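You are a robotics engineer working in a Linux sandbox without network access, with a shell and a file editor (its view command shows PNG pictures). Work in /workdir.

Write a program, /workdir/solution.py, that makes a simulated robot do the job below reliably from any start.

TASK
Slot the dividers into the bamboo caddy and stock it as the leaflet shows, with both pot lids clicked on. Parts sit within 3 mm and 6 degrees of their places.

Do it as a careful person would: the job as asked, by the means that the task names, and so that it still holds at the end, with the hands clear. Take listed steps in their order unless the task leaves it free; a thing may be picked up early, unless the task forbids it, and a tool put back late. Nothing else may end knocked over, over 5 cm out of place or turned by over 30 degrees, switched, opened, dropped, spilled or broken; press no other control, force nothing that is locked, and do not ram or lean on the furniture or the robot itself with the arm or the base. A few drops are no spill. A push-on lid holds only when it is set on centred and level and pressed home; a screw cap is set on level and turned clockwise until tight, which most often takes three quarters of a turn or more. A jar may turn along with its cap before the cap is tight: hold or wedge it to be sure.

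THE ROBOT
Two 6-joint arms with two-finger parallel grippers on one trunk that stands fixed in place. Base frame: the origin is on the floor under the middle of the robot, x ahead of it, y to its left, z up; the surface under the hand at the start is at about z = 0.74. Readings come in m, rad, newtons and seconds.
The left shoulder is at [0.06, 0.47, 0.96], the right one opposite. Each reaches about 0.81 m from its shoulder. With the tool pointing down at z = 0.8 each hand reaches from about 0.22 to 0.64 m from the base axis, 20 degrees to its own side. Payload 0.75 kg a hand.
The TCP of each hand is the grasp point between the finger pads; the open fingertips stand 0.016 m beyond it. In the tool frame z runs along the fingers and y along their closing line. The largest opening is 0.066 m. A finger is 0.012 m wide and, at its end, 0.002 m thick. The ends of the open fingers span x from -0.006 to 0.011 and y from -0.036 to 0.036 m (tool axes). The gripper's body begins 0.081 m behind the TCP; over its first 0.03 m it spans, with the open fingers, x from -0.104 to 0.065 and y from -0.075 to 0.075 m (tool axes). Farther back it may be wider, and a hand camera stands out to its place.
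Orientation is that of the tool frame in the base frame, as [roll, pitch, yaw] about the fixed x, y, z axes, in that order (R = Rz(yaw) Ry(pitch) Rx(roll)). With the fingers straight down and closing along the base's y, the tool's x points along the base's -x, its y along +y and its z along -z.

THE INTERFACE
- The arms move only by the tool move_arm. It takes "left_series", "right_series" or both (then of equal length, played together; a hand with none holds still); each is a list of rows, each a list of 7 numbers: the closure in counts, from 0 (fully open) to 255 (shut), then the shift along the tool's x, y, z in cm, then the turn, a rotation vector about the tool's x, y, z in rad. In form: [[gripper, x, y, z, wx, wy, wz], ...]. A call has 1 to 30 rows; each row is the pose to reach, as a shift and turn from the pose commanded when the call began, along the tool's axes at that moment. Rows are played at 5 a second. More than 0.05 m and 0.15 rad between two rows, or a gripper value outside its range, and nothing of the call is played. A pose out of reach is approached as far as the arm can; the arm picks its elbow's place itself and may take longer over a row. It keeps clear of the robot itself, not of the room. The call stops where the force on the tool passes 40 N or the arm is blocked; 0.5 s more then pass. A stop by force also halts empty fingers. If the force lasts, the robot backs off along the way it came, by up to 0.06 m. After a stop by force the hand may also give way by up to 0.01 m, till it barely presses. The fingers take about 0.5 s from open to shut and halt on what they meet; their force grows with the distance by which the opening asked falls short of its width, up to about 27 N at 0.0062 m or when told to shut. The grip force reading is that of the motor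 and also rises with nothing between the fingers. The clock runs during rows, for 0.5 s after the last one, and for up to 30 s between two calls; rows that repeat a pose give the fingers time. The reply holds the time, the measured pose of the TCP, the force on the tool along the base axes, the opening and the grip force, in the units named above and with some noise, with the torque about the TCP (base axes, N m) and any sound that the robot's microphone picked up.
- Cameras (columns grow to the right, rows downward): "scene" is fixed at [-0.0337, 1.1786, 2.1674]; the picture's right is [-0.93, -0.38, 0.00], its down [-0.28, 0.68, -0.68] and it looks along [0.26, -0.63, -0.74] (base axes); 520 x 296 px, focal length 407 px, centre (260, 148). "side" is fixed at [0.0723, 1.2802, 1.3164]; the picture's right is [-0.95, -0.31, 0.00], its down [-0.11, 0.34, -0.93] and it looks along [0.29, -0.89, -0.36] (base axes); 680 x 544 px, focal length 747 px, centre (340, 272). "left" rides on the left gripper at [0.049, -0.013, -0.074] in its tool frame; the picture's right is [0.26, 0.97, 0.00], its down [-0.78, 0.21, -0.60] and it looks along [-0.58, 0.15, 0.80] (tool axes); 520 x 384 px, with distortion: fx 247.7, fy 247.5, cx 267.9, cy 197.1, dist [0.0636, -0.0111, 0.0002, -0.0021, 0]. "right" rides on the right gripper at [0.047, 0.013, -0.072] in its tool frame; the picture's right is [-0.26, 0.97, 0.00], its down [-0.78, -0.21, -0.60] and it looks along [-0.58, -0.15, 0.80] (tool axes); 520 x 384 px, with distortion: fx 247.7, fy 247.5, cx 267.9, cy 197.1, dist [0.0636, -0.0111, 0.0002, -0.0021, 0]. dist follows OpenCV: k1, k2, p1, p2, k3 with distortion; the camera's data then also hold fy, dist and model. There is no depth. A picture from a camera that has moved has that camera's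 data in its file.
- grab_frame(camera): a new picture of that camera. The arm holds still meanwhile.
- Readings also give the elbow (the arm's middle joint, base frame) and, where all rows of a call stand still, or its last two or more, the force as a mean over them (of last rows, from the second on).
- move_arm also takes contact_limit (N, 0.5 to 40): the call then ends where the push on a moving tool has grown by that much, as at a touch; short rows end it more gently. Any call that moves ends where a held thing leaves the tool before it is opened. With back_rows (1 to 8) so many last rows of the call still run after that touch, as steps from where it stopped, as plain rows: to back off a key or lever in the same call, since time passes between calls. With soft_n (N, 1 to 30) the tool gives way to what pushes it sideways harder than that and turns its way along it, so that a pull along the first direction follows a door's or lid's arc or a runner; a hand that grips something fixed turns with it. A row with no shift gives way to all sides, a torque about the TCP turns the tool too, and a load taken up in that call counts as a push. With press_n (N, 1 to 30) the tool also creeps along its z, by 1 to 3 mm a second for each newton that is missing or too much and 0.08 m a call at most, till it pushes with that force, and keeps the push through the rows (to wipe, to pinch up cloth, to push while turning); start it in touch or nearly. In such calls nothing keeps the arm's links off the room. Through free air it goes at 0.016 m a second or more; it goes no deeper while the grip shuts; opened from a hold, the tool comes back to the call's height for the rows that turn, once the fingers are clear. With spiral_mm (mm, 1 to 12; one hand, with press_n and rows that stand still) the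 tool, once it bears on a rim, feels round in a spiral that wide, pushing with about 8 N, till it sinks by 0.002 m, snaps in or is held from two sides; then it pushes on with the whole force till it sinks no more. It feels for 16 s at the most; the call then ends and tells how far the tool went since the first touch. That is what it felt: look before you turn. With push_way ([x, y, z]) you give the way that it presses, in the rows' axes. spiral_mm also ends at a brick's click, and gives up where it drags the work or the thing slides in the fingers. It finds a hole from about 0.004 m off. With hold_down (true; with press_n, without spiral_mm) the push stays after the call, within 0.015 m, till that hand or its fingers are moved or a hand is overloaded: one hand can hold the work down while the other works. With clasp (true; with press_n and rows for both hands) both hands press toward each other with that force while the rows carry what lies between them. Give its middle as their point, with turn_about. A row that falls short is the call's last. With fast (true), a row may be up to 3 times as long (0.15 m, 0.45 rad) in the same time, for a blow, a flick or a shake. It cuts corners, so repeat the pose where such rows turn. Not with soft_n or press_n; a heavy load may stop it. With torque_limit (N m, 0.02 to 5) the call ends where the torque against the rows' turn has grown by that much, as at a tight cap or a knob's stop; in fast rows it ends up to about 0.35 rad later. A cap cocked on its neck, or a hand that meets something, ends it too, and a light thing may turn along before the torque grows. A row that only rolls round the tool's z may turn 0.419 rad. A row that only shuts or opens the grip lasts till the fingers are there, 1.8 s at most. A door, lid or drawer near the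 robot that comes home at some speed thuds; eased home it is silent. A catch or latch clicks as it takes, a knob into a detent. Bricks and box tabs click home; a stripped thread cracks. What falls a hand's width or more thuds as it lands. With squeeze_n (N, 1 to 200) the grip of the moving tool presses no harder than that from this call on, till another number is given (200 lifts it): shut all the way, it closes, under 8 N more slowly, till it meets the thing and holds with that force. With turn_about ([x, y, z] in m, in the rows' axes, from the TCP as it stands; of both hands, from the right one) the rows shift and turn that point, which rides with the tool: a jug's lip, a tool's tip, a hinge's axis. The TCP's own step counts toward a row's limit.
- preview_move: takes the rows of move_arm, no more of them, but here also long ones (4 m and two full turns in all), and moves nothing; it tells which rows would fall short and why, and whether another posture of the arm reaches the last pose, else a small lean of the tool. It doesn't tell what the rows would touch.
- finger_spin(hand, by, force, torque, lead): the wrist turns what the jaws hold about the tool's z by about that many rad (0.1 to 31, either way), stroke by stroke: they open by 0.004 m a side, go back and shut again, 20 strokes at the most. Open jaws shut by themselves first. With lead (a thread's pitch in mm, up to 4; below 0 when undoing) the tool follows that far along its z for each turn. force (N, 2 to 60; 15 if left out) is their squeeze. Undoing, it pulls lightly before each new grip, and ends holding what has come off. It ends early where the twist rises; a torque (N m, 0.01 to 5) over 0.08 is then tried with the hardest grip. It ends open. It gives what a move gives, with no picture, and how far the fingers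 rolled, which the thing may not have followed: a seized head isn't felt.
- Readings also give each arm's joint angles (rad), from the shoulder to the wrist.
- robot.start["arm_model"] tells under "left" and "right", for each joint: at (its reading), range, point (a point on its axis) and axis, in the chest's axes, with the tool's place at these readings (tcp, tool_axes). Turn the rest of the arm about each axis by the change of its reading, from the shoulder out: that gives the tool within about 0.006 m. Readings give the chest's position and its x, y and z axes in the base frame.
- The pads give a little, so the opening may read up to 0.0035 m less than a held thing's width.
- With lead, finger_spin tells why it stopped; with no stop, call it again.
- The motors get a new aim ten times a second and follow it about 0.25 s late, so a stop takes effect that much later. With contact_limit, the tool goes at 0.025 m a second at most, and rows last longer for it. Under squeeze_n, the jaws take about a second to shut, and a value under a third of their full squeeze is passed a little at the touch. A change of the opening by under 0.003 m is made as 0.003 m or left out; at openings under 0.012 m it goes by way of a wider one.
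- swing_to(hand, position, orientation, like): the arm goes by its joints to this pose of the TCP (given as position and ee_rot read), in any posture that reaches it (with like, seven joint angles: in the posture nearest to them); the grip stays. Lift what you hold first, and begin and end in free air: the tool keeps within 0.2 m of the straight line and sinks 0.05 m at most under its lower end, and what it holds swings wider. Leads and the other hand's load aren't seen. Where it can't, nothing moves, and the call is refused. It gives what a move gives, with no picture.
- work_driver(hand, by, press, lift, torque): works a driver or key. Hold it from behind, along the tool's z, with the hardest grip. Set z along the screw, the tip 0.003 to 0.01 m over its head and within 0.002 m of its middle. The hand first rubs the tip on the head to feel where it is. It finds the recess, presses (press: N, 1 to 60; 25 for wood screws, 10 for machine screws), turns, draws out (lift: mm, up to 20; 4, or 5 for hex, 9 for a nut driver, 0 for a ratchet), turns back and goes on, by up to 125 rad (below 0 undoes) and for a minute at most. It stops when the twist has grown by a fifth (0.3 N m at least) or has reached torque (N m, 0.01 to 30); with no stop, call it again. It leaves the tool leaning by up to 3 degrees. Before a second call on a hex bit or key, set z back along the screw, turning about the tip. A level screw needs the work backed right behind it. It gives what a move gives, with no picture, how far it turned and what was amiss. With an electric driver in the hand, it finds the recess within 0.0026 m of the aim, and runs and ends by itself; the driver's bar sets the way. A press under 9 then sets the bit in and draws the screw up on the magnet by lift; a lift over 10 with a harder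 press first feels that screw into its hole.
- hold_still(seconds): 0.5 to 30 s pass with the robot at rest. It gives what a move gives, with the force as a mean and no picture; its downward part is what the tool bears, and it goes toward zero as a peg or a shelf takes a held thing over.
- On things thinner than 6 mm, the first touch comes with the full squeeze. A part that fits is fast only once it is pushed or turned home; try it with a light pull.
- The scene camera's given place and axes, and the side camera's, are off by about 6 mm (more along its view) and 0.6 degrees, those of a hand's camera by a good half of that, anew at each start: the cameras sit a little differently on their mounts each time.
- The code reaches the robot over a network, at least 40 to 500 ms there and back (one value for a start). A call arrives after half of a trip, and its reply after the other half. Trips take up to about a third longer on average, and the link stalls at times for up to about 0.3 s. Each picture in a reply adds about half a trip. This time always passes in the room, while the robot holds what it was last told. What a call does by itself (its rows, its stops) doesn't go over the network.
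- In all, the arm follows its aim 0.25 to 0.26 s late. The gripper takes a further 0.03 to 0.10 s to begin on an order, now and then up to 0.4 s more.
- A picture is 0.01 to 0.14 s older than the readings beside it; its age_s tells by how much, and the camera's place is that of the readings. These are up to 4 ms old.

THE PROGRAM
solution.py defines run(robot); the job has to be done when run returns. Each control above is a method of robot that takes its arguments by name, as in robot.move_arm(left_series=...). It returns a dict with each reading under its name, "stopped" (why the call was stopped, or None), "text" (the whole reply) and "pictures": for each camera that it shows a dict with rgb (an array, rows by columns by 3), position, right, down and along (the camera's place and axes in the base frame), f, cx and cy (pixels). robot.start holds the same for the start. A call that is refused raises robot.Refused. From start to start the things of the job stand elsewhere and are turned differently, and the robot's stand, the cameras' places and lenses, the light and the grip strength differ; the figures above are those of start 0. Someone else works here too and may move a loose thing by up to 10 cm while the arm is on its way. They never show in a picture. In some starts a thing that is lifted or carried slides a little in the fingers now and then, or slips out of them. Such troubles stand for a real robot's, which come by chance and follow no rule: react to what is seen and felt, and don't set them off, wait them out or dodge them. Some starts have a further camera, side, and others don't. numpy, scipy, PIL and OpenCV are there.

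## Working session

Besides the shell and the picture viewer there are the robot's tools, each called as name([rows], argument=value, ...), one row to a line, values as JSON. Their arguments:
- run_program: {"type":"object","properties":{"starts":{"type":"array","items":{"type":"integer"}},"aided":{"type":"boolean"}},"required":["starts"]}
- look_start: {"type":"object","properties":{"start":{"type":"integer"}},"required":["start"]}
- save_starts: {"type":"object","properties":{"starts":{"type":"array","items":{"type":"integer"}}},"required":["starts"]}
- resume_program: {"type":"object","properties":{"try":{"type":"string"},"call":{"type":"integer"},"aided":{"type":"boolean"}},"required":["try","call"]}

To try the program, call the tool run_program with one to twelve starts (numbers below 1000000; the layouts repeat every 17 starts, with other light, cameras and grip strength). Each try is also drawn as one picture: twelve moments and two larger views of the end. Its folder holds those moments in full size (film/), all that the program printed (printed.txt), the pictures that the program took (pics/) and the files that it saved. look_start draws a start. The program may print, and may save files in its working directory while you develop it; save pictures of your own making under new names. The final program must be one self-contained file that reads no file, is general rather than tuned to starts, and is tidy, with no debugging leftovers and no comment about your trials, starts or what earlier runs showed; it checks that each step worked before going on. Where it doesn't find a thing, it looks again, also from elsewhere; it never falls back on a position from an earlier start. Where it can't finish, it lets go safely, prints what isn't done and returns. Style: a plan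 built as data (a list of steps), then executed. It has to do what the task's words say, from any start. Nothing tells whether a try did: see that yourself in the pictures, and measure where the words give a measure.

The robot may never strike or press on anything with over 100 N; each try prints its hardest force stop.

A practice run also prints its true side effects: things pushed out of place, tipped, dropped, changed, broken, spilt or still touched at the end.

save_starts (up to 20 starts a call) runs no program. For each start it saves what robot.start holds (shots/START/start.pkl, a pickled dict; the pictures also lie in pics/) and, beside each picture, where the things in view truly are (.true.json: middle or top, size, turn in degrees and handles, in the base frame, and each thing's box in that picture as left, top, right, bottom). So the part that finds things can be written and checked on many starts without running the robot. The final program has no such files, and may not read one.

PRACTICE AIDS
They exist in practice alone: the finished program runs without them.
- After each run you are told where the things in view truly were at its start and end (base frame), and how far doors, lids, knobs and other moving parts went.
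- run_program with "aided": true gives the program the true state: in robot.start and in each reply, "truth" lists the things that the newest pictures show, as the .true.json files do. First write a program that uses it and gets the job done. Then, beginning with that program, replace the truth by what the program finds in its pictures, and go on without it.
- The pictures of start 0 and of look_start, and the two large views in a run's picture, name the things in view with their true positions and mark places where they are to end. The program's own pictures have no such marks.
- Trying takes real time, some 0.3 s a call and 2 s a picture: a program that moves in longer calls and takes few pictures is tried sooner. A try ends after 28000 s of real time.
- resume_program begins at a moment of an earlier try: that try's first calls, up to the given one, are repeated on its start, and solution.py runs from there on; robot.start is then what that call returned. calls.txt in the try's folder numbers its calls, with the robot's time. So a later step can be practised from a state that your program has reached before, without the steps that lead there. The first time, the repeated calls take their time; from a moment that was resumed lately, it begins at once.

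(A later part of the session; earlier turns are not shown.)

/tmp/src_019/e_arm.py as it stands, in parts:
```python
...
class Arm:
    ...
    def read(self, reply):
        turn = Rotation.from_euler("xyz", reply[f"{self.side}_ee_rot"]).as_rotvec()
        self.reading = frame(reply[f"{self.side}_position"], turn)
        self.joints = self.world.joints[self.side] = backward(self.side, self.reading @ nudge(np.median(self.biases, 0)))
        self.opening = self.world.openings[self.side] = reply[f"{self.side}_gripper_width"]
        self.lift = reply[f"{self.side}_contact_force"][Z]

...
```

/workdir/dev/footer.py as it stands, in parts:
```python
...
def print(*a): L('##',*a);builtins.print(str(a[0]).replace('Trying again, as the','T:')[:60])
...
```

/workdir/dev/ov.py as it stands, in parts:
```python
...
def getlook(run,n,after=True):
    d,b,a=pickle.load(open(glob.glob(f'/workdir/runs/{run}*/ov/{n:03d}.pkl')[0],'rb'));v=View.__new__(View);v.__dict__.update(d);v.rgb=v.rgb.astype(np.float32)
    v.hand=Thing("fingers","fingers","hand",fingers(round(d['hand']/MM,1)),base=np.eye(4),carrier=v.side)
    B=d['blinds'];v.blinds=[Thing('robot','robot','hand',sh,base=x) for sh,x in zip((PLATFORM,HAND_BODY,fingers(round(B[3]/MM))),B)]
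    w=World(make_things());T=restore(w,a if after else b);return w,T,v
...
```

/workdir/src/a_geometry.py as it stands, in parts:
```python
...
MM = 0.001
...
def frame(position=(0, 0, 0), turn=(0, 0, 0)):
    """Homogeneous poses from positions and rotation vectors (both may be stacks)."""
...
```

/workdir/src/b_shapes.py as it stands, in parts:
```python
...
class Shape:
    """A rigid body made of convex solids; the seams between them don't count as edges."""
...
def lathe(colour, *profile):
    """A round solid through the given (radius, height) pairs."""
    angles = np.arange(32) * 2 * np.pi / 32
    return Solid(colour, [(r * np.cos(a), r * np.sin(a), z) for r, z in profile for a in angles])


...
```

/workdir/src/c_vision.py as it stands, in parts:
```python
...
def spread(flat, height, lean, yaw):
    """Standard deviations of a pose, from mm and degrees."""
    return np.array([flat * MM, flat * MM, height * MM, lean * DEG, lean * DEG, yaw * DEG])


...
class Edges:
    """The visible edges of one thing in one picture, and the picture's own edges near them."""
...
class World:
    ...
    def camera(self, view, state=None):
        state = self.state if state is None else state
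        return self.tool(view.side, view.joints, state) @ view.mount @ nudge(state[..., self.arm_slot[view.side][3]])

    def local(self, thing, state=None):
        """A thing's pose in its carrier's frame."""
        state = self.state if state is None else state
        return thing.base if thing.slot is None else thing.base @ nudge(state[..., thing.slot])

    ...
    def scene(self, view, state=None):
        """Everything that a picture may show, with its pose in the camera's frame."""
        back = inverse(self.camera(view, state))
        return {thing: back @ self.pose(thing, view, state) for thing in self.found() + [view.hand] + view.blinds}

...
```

View /workdir/pics/a.png

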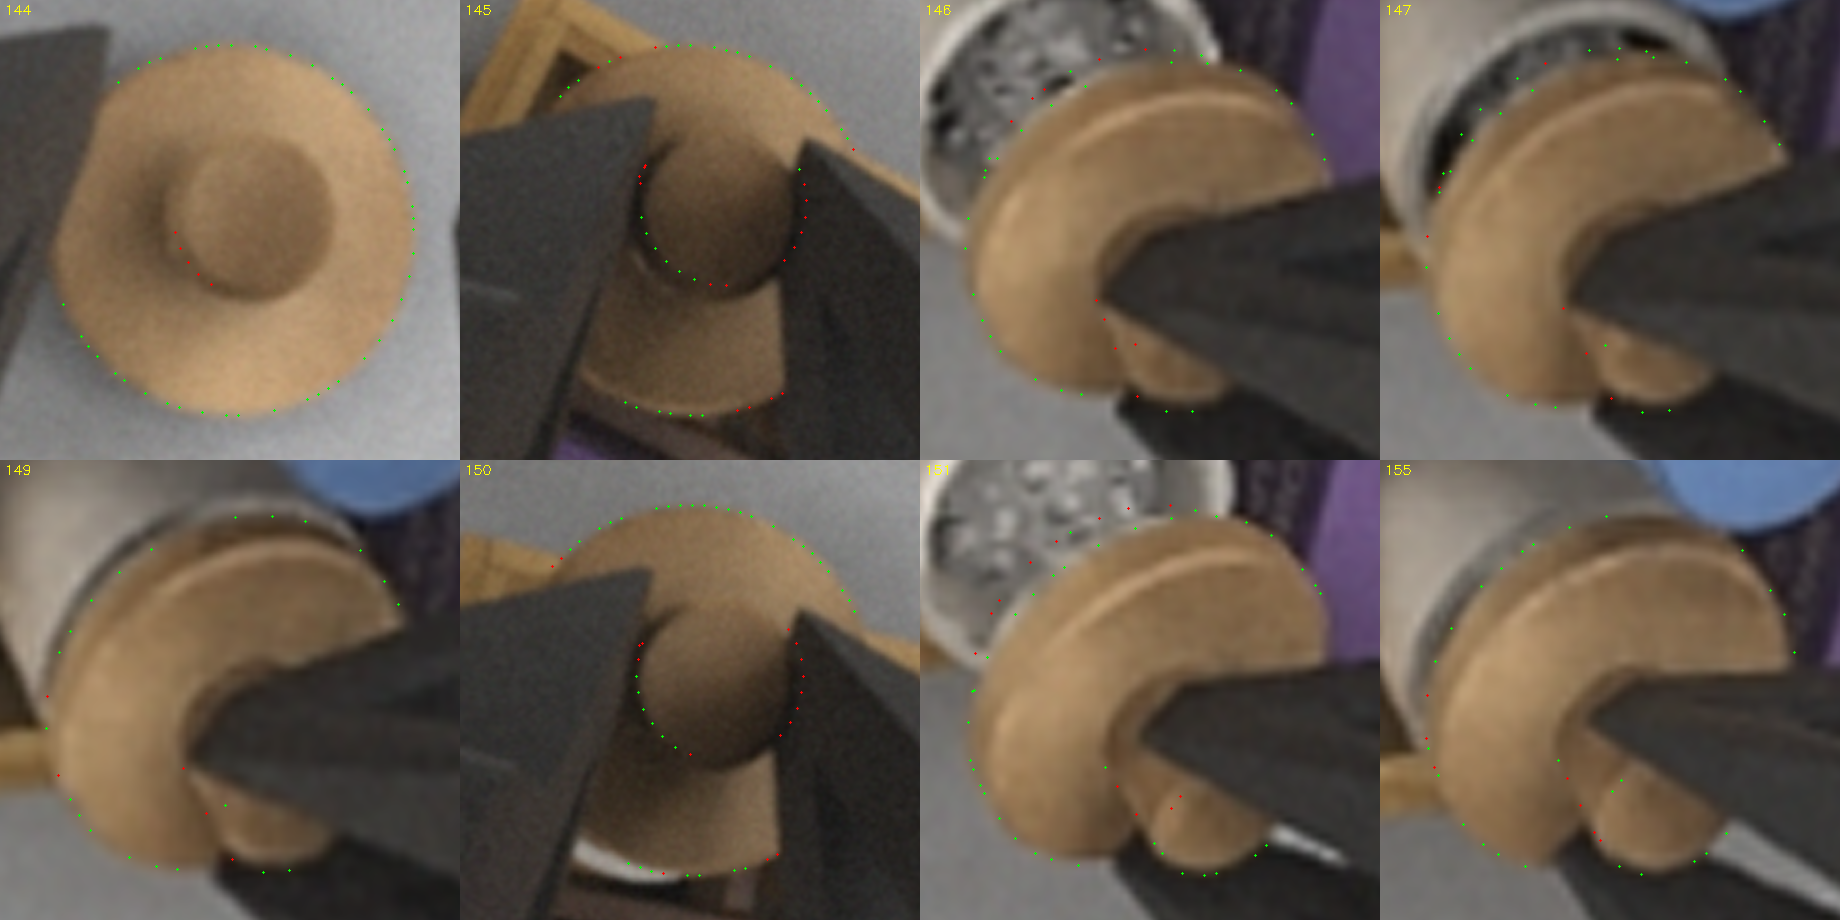

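View /workdir/pics/b.png

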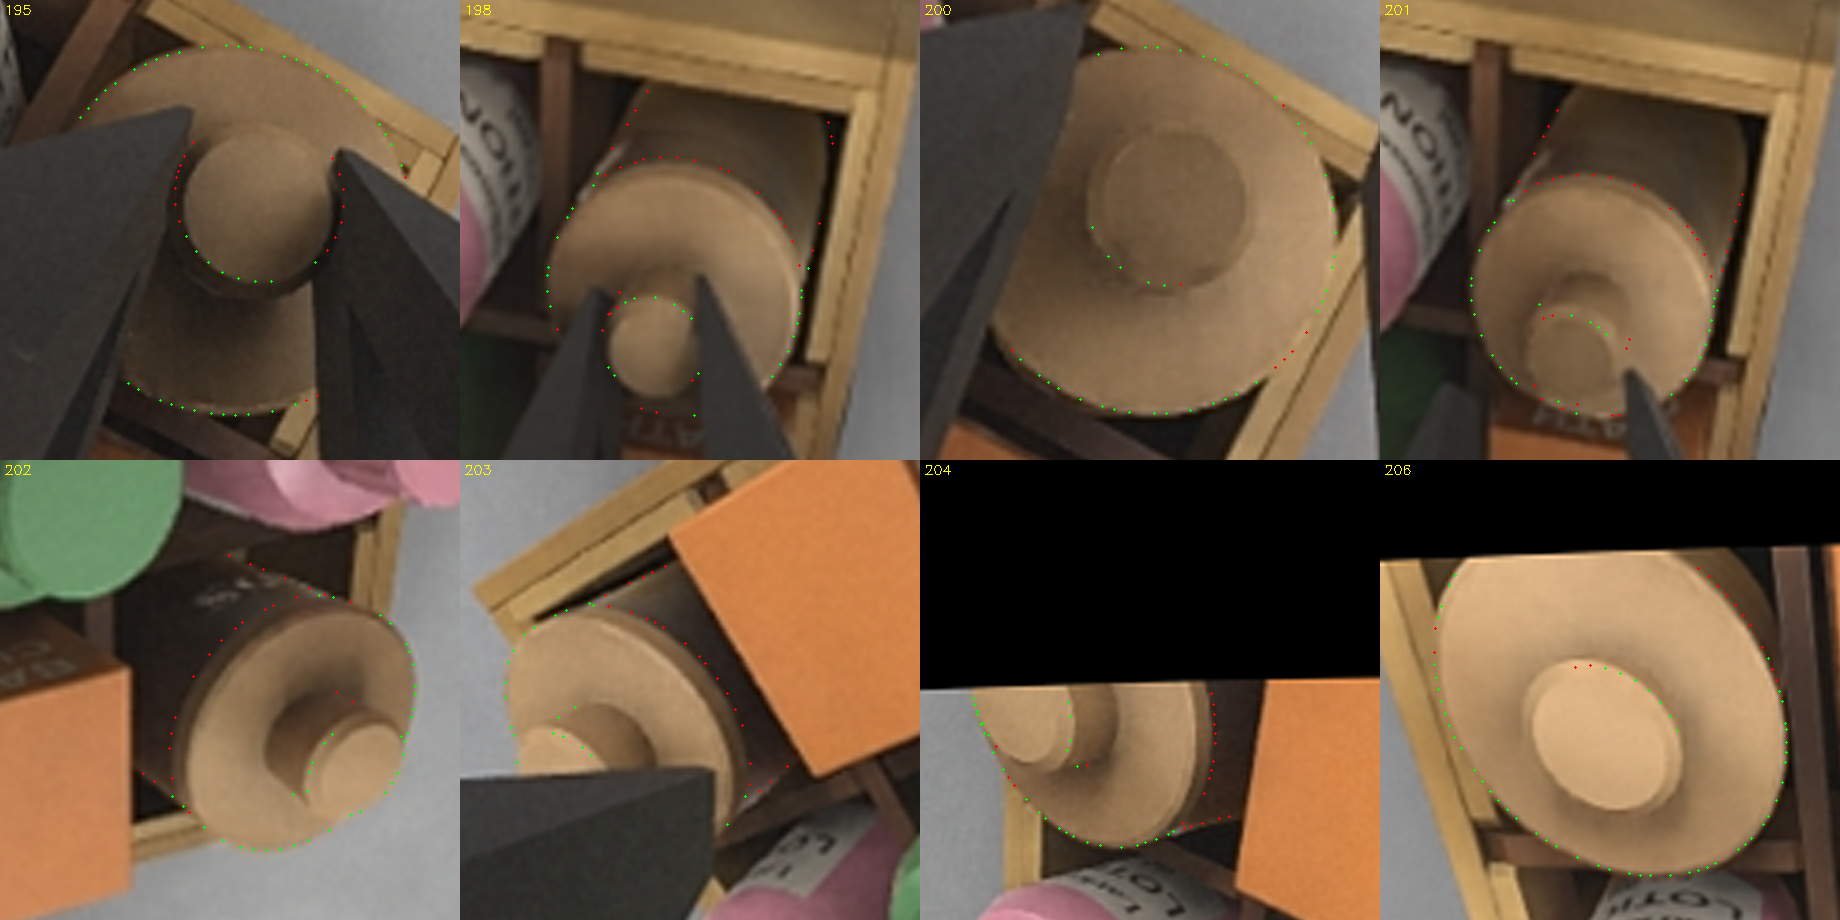

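```bash
cd /workdir/dev && cat > lidfit.py <<'EOF'
from ov import *
import re
D=[]
for run in('020_start29','020_start32','020_start20'):
    L=open(f'/workdir/runs/{run}/log.txt').read().split('\n');i=[k for k,l in enumerate(L) if l.startswith('INSPECT')][0]
    N=[int(l.split()[1]) for l in L[i-6:i] if l.startswith('  look')]
    D.append([getlook(run,n) for n in N])
def shape(c,p):
    z0,z1,R,b,r,rt,ch=p
    return Shape(lathe(c,(20,0),(20,z0)),lathe('beech',(R,z0),(R,z1-b),(R-b,z1)),lathe('beech',(r,z1),(r,79-ch),(rt,79)))
def score(p):
    S=[]
    for G in D:
        for n in('swab pot','pad pot'):
            sh=shape(G[0][1][n].colour,p);best=[]
            E=[]
            for w,T,v in G:
                t=T[n];t.shape=sh;loc=G[-1][0].local(G[-1][1][n]);t.base=frame((*loc[:2,3],8*MM));w.state[t.slot]=0
                e=Edges(v,t,w.scene(v),w.camera(v)[Z,:3],np.diag(spread(1.5,0,0,0)**2))
                if e.count>14: E.append(e)
            g=np.array([(x,y,0,0,0,0) for x in np.arange(-3,3.1,.25) for y in np.arange(-3,3.1,.25)])*MM
            tot=sum((e.quality[None]*np.exp(-.5*((e.offsets[None]-(g@e.slopes.T)[...,None])/.6)**2)).max(-1).sum(1) for e in E)
            S.append((tot.max()/sum(e.count for e in E),*(g[tot.argmax(),:2]/MM)))
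    return np.array(S)
if __name__=='__main__':
    p=np.array([58,64,20.5,.5,8,7.9,.1]);b=score(p);print(b.T)
    for it in range(3):
        for k,st in enumerate((.5,.5,.25,.4,.25,.5,.5)):
            for d in(1,-1):
                while True:
                    q=p.copy();q[k]+=d*st
                    if q[3]<=0 or q[6]<=0 or q[5]>q[4]: break
                    s=score(q)
                    if s[:,0].mean()>b[:,0].mean(): p,b=q,s
                    else: break
        print(p,b[:,0].mean(),flush=True)
    print(b.T)
EOF
time python lidfit.py
```

```text
[[ 0.47  0.36  0.53  0.4   0.41  0.36]
 [-1.25 -2.   -0.5  -0.25  0.5   0.75]
 [ 0.5  -0.25 -0.25  1.5   1.5   1.25]]
[59.  64.  20.5  0.1  8.   7.9  0.1] 0.43484609685933434
[59.  64.  20.5  0.1  8.   7.9  0.1] 0.43484609685933434
[59.  64.  20.5  0.1  8.   7.9  0.1] 0.43484609685933434
[[ 0.53  0.35  0.56  0.39  0.44  0.33]
 [-1.25 -2.   -0.25 -0.25  0.5   0.5 ]
 [ 0.5  -0.25 -0.25  1.5   1.5   1.25]]
real	0m32.168s
user	0m31.046s
sys	0m0.327s
```

```bash
cd /workdir && ls && wc -l src/*.py && cat src/a_geometry.py src/b_shapes.py
```

```text
build.sh
dev
pics
runs
shots
solution.py
src
start0
  140 src/a_geometry.py
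  163 src/b_shapes.py
  434 src/c_vision.py
  186 src/d_search.py
  163 src/e_arm.py
  293 src/f_planning.py
   41 src/g_plan.py
  472 src/h_job.py
 1892 total
"""Fit the dividers into the guest caddy, stock it and click the pot lids on.

The hand cameras find the things by colour and measure them by their edges. One
Kalman filter holds the things' poses together with the errors of each arm's
joints and camera mount. The job itself is the list PLAN, which run() executes.
"""
import copy
import functools
import itertools
from dataclasses import dataclass, field

import cv2
import numpy as np
from scipy.linalg import block_diag
from scipy.ndimage import gaussian_filter1d
from scipy.spatial import ConvexHull
from scipy.spatial.transform import Rotation

MM = 0.001
DEG = np.pi / 180
X, Y, Z = 0, 1, 2
TABLE_Z = 0.74


# ---------------------------------------------------------------- geometry

def frame(position=(0, 0, 0), turn=(0, 0, 0)):
    """Homogeneous poses from positions and rotation vectors (both may be stacks)."""
    position, turn = np.broadcast_arrays(np.asarray(position, float), np.asarray(turn, float))
    stack = position.shape[:-1]
    pose = np.zeros(stack + (4, 4))
    pose[..., :3, :3] = Rotation.from_rotvec(turn.reshape(-1, 3).copy()).as_matrix().reshape(stack + (3, 3))
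    pose[..., :3, 3] = position
    pose[..., 3, 3] = 1
    return pose


def about(axis, angle):
    return frame(turn=np.multiply.outer(angle, np.eye(3)[axis]))


def along(axis, length):
    return frame(np.multiply.outer(length, np.eye(3)[axis]))


def on_table(x, y, yaw=0.0):
    return frame((x, y, TABLE_Z), (0, 0, yaw))


def inverse(pose):
    return np.linalg.inv(pose)


def nudge(step):
    """The pose for a six-vector of shift and turn."""
    return frame(step[..., :3], step[..., 3:])


def step_of(pose):
    """The six-vector of shift and turn for a pose."""
    turn = Rotation.from_matrix(pose[..., :3, :3].reshape(-1, 3, 3)).as_rotvec()
    return np.concatenate([pose[..., :3, 3], turn.reshape(pose.shape[:-2] + (3,))], -1)


def place(pose, points):
    return points @ np.swapaxes(pose[..., :3, :3], -1, -2) + pose[..., None, :3, 3]


def yaw_of(pose):
    return np.arctan2(pose[..., Y, X], pose[..., X, X])


def lean_of(pose):
    return np.arccos(np.clip(pose[..., Z, Z], -1, 1))


def wrap(angle, period=2 * np.pi):
    return (angle + period / 2) % period - period / 2


def length(vectors):
    return np.linalg.norm(vectors, axis=-1)


def unit(vectors):
    return vectors / (length(vectors)[..., None] + 1e-12)


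def combinations(*values):
    """Every combination of the values, as one flat array for each of them."""
    return [grid.ravel() for grid in np.meshgrid(*values, indexing="ij")]


# -------------------------------------------------------------- kinematics

SIDES = {"left": 1, "right": -1}
OTHER = {"left": "right", "right": "left"}
SHOULDER = np.array([0.06, 0.47, 0.96])
UPPER_ARM = np.array([0.05955, 0, 0.3])
FOREARM = 0.3
HAND = 0.1997
FLANGE = about(Y, np.pi / 2)
JOINT_LOW = np.array([-100, -80, 30, -150, 8, -170]) * DEG
JOINT_HIGH = np.array([100, 69, 165, 150, 122, 170]) * DEG


def shoulder_of(side):
    return SHOULDER * [1, SIDES[side], 1]


def forward(side, joints):
    """Tool poses for joint angles (waist, shoulder, elbow, roll, pitch, roll)."""
    mirror = -SIDES[side]
    q = np.moveaxis(joints, -1, 0)
    return (frame(shoulder_of(side)) @ about(Z, mirror * q[0]) @ about(Y, q[1]) @ frame(UPPER_ARM)
            @ about(Y, q[2] - np.pi / 2) @ along(X, FOREARM) @ about(X, mirror * q[3])
            @ about(Y, q[4]) @ about(X, mirror * q[5]) @ along(X, HAND) @ FLANGE)


def backward(side, tool):
    """Joint angles for tool poses; beyond the arm's reach the elbow is straight."""
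    mirror = -SIDES[side]
    x, y, z = np.moveaxis(tool[..., :3, 3] - HAND * tool[..., :3, Z] - shoulder_of(side), -1, 0)
    upper, crank = length(UPPER_ARM), np.arctan2(UPPER_ARM[X], UPPER_ARM[Z])
    bend = np.arccos(np.clip((x * x + y * y + z * z - upper ** 2 - FOREARM ** 2) / (2 * upper * FOREARM), -1, 1))
    waist = np.arctan2(y, x)
    shoulder = (np.arctan2(np.hypot(x, y), z) - crank
                - np.arctan2(FOREARM * np.sin(bend), upper + FOREARM * np.cos(bend)))
    elbow = bend + crank
    wrist = about(Y, np.pi / 2 - shoulder - elbow) @ about(Z, -waist) @ tool @ FLANGE.T
    return np.stack([mirror * waist, shoulder, elbow,
                     mirror * np.arctan2(wrist[..., Y, X], -wrist[..., Z, X]),
                     np.arccos(np.clip(wrist[..., X, X], -1, 1)),
                     mirror * np.arctan2(wrist[..., X, Y], wrist[..., X, Z])], -1)


def tool_turn(heading, tilt, spin=0.0):
    """A tool that points down, but leans by tilt toward the heading, and is spun about its fingers."""
    return about(Z, heading) @ about(Y, np.pi - tilt) @ about(Z, spin)


# ------------------------------------------------------------------ shapes
# Sizes are in mm here. A shape's origin is the middle of its foot.

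# Red, green and blue of a level face, as multiples of the grey table's.
COLOURS = {
    "white": (1.43, 1.4, 1.34), "grey": (0.9, 0.87, 0.84), "black": (0.6, 0.6, 0.6), "hand": (0.3, 0.3, 0.3),
    "bamboo": (1.2, 0.94, 0.59), "beech": (1.11, 0.89, 0.65), "walnut": (0.84, 0.62, 0.46),
    "blue": (0.72, 0.89, 1.16), "yellow": (1.46, 1.23, 0.6), "green": (0.75, 1.05, 0.74), "pink": (1.46, 1.01, 1.09),
    "purple": (0.94, 0.75, 1.1), "orange": (1.48, 0.96, 0.55),
}
EDGE_STEP = 1.5 * MM


class Solid:
    """A convex body: its planes, and samples of its edges (point, step, both normals)."""

    def __init__(self, colour, corners):
        self.colour = np.array(COLOURS[colour], float)
        self.corners = np.array(corners, float) * MM
        hull = ConvexHull(self.corners)
        self.planes, face = np.unique(hull.equations.round(6) + 0.0, axis=0, return_inverse=True)
        face, samples = face.ravel(), []
        for one, corner in np.argwhere(face[:, None] < face[hull.neighbors]):
            start, end = self.corners[np.delete(hull.simplices[one], corner)]
            normals = self.planes[face[[one, hull.neighbors[one, corner]]], :3]
            count = max(1, round(length(end - start) / EDGE_STEP))
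            step = (end - start) / count
            samples += [[start + (i + 0.5) * step, step, *normals] for i in range(count)]
        self.edges = np.array(samples)
        self.triangles = self.corners[hull.simplices]


class Shape:
    """A rigid body made of convex solids; the seams between them don't count as edges."""

    def __init__(self, *solids):
        self.solids = solids
        edges = np.concatenate([solid.edges for solid in solids])
        for own, other in ((2, 3), (3, 2)):
            point, normal = edges[:, 0], edges[:, own]
            inward = unit(np.cross(normal, np.cross(normal, edges[:, other])))
            edges = edges[self.distance(point + 0.02 * MM * (normal + inward)) > 0]
        self.edges = edges
        self.corners = np.concatenate([solid.corners for solid in solids])
        self.low, self.high = self.corners.min(0), self.corners.max(0)
        self.middle, self.radius = (self.low + self.high) / 2, length(self.high - self.low) / 2
        self.height = self.high[Z]
        self.points = self.edges[::4, 0]

    def distance(self, points):
        """About how far points lie outside the shape; below zero inside."""
        return np.min([(points @ s.planes[:, :3].T + s.planes[:, 3]).max(-1) for s in self.solids], 0)

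    @functools.lru_cache(maxsize=64)
    def skin(self, spacing):
        """Points all over the surface, about so far apart."""
        points = [self.corners]
        for a, b, c in np.concatenate([solid.triangles for solid in self.solids]):
            u, v = combinations(*[np.linspace(0, 1, 2 + int(length(end - a) / spacing)) for end in (b, c)])
            points.append((a + np.outer(u, b - a) + np.outer(v, c - a))[u + v < 1.001])
        points = np.concatenate(points)
        return points[np.unique(np.round(1.3 * points / spacing), axis=0, return_index=True)[1]]

    def cast(self, origin, rays):
        """Depth, colour and normal of what each ray meets first."""
        depth, colour, normal = np.full(len(rays), np.inf), np.zeros(rays.shape), np.zeros(rays.shape)
        near = np.flatnonzero(length(np.cross(self.middle - origin, unit(rays))) < self.radius)
        for solid in self.solids:
            slope = rays[near] @ solid.planes[:, :3].T + 1e-12
            crossing = -(solid.planes[:, :3] @ origin + solid.planes[:, 3]) / slope
            entries = np.where(slope < 0, crossing, -np.inf)
            entry = entries.max(1)
            hit = (entry > 0) & (entry < np.where(slope > 0, crossing, np.inf).min(1)) & (entry < depth[near])
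            depth[near[hit]], colour[near[hit]] = entry[hit], solid.colour
            normal[near[hit]] = solid.planes[entries[hit].argmax(1), :3]
        return depth, colour, normal


def block(colour, xs, ys, zs):
    return Solid(colour, list(itertools.product(xs, ys, zs)))


def lathe(colour, *profile):
    """A round solid through the given (radius, height) pairs."""
    angles = np.arange(32) * 2 * np.pi / 32
    return Solid(colour, [(r * np.cos(a), r * np.sin(a), z) for r, z in profile for a in angles])


def board(*outline):
    """A piece of a divider from its outline of (x, z) pairs."""
    return Solid("walnut", [(x, y, z) for x, z in outline for y in (-2.5, 2.5)])


def lid_top(z):
    """The disc and the knob of a lid that lies on a rim at a height."""
    return lathe("beech", (20.5, z), (20.5, z + 5.5), (20, z + 6)), lathe("beech", (8, z + 6), (8, z + 21))


def span(half):
    return -half, half


FLOOR = 8
PITCH = 51
CADDY = Shape(
    block("bamboo", span(108.5), span(57.5), (0, FLOOR)),
    *[block("bamboo", span(108.5), (52.5 * s, 57.5 * s), (0, 44)) for s in (-1, 1)],
    *[block("bamboo", (103.5 * s, 108.5 * s), span(57.5), (0, 44)) for s in (-1, 1)],
    *[block("bamboo", (x0 * s, x1 * s), (48.5 * t, 52.5 * t), (0, 44))
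      for x0, x1 in ((3.1, 47.9), (54.1, 103.5)) for s in (-1, 1) for t in (-1, 1)],
    *[block("bamboo", (99.5 * s, 103.5 * s), (3.1 * t, 52.5 * t), (0, 44)) for s in (-1, 1) for t in (-1, 1)])
LONG_DIVIDER = Shape(
    board((-100, 0), (100, 0), (102.5, 2.5), (102.5, 18), (-102.5, 18), (-102.5, 2.5)),
    *[board((3 * s, 0), (48 * s, 0), (48 * s, 34), (46 * s, 36), (5 * s, 36), (3 * s, 34)) for s in (-1, 1)],
    *[board((54 * s, 3), (102.5 * s, 3), (102.5 * s, 33.5), (100 * s, 36), (56 * s, 36), (54 * s, 34))
      for s in (-1, 1)])
SHORT_DIVIDER = Shape(
    board((-51.5, 18), (51.5, 18), (51.5, 33.5), (49, 36), (-49, 36), (-51.5, 33.5)),
    *[board((5 * s, 0), (49 * s, 0), (51.5 * s, 2.5), (51.5 * s, 18), (3 * s, 18), (3 * s, 2)) for s in (-1, 1)])
REST_FLOOR = 6
REST_PITCH = 40
LONG_REST = Shape(block("beech", span(60), span(22), (0, REST_FLOOR)),
                  *[block("beech", span(60), (3.2 * s, 9 * s), (0, 16)) for s in (-1, 1)])
SHORT_REST = Shape(block("beech", span(40), span(62), (0, REST_FLOOR)),
                   *[block("beech", span(40), (y + 3.2 * s, y + 9 * s), (0, 16))
                     for y in (-REST_PITCH, 0, REST_PITCH) for s in (-1, 1)])
PLUG = 7
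RIM = 58
LID = Shape(lathe("grey", (17, 0), (17, PLUG)), *lid_top(PLUG))
LEAFLET = Shape(Solid("white", [(x, y, z) for x in span(210) for y, z in ((-96, 0), (93, 265), (93, 0))]))
PLATFORM = Shape(block("hand", (-100, 177), span(650), (42, 97)))


def bottle(colour):
    return Shape(lathe(colour, (19, 0), (19, 64), (12, 73)), lathe(colour, (11.6, 73), (11.6, 90)))


def carton(colour):
    return Shape(block(colour, span(20), span(20), (0, 60)))


def pot(colour):
    return Shape(lathe(colour, (20, 0), (20, RIM)), lathe("grey", (17, RIM - 1), (17, RIM + 0.05)))


def closed_pot(colour):
    return Shape(lathe(colour, (20, 0), (20, RIM)), *lid_top(RIM))


@functools.lru_cache(maxsize=64)
def fingers(opening_mm):
    """Both fingers in the tool frame."""
    wedge = [(-1.08, 0, 15.96), (8.76, 0, 15.96), (-1.08, 2, 15.96), (8.76, 2, 15.96),
             (24.23, 6.03, -40), (-20.44, 5.17, -40), (20.28, 25.82, -40), (-20.44, 25.82, -40)]
    knuckle = [(x * s, y, z) for x, z in ((25.5, -39), (30.5, -46), (31.5, -62)) for y in (4, 26) for s in (-1, 1)]
    return Shape(*[Solid("hand", [(x, (y + opening_mm / 2) * s, z) for x, y, z in part])
                   for part in (wedge, knuckle) for s in (-1, 1)])


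HAND_BODY = Shape(block("hand", span(33), span(75), (-130, -62)), block("hand", (33, 65), span(28), (-115, -66)),
                  block("hand", (-104, -55), span(24), (-135, -86)), block("hand", span(40), span(35), (-235, -130)))
```

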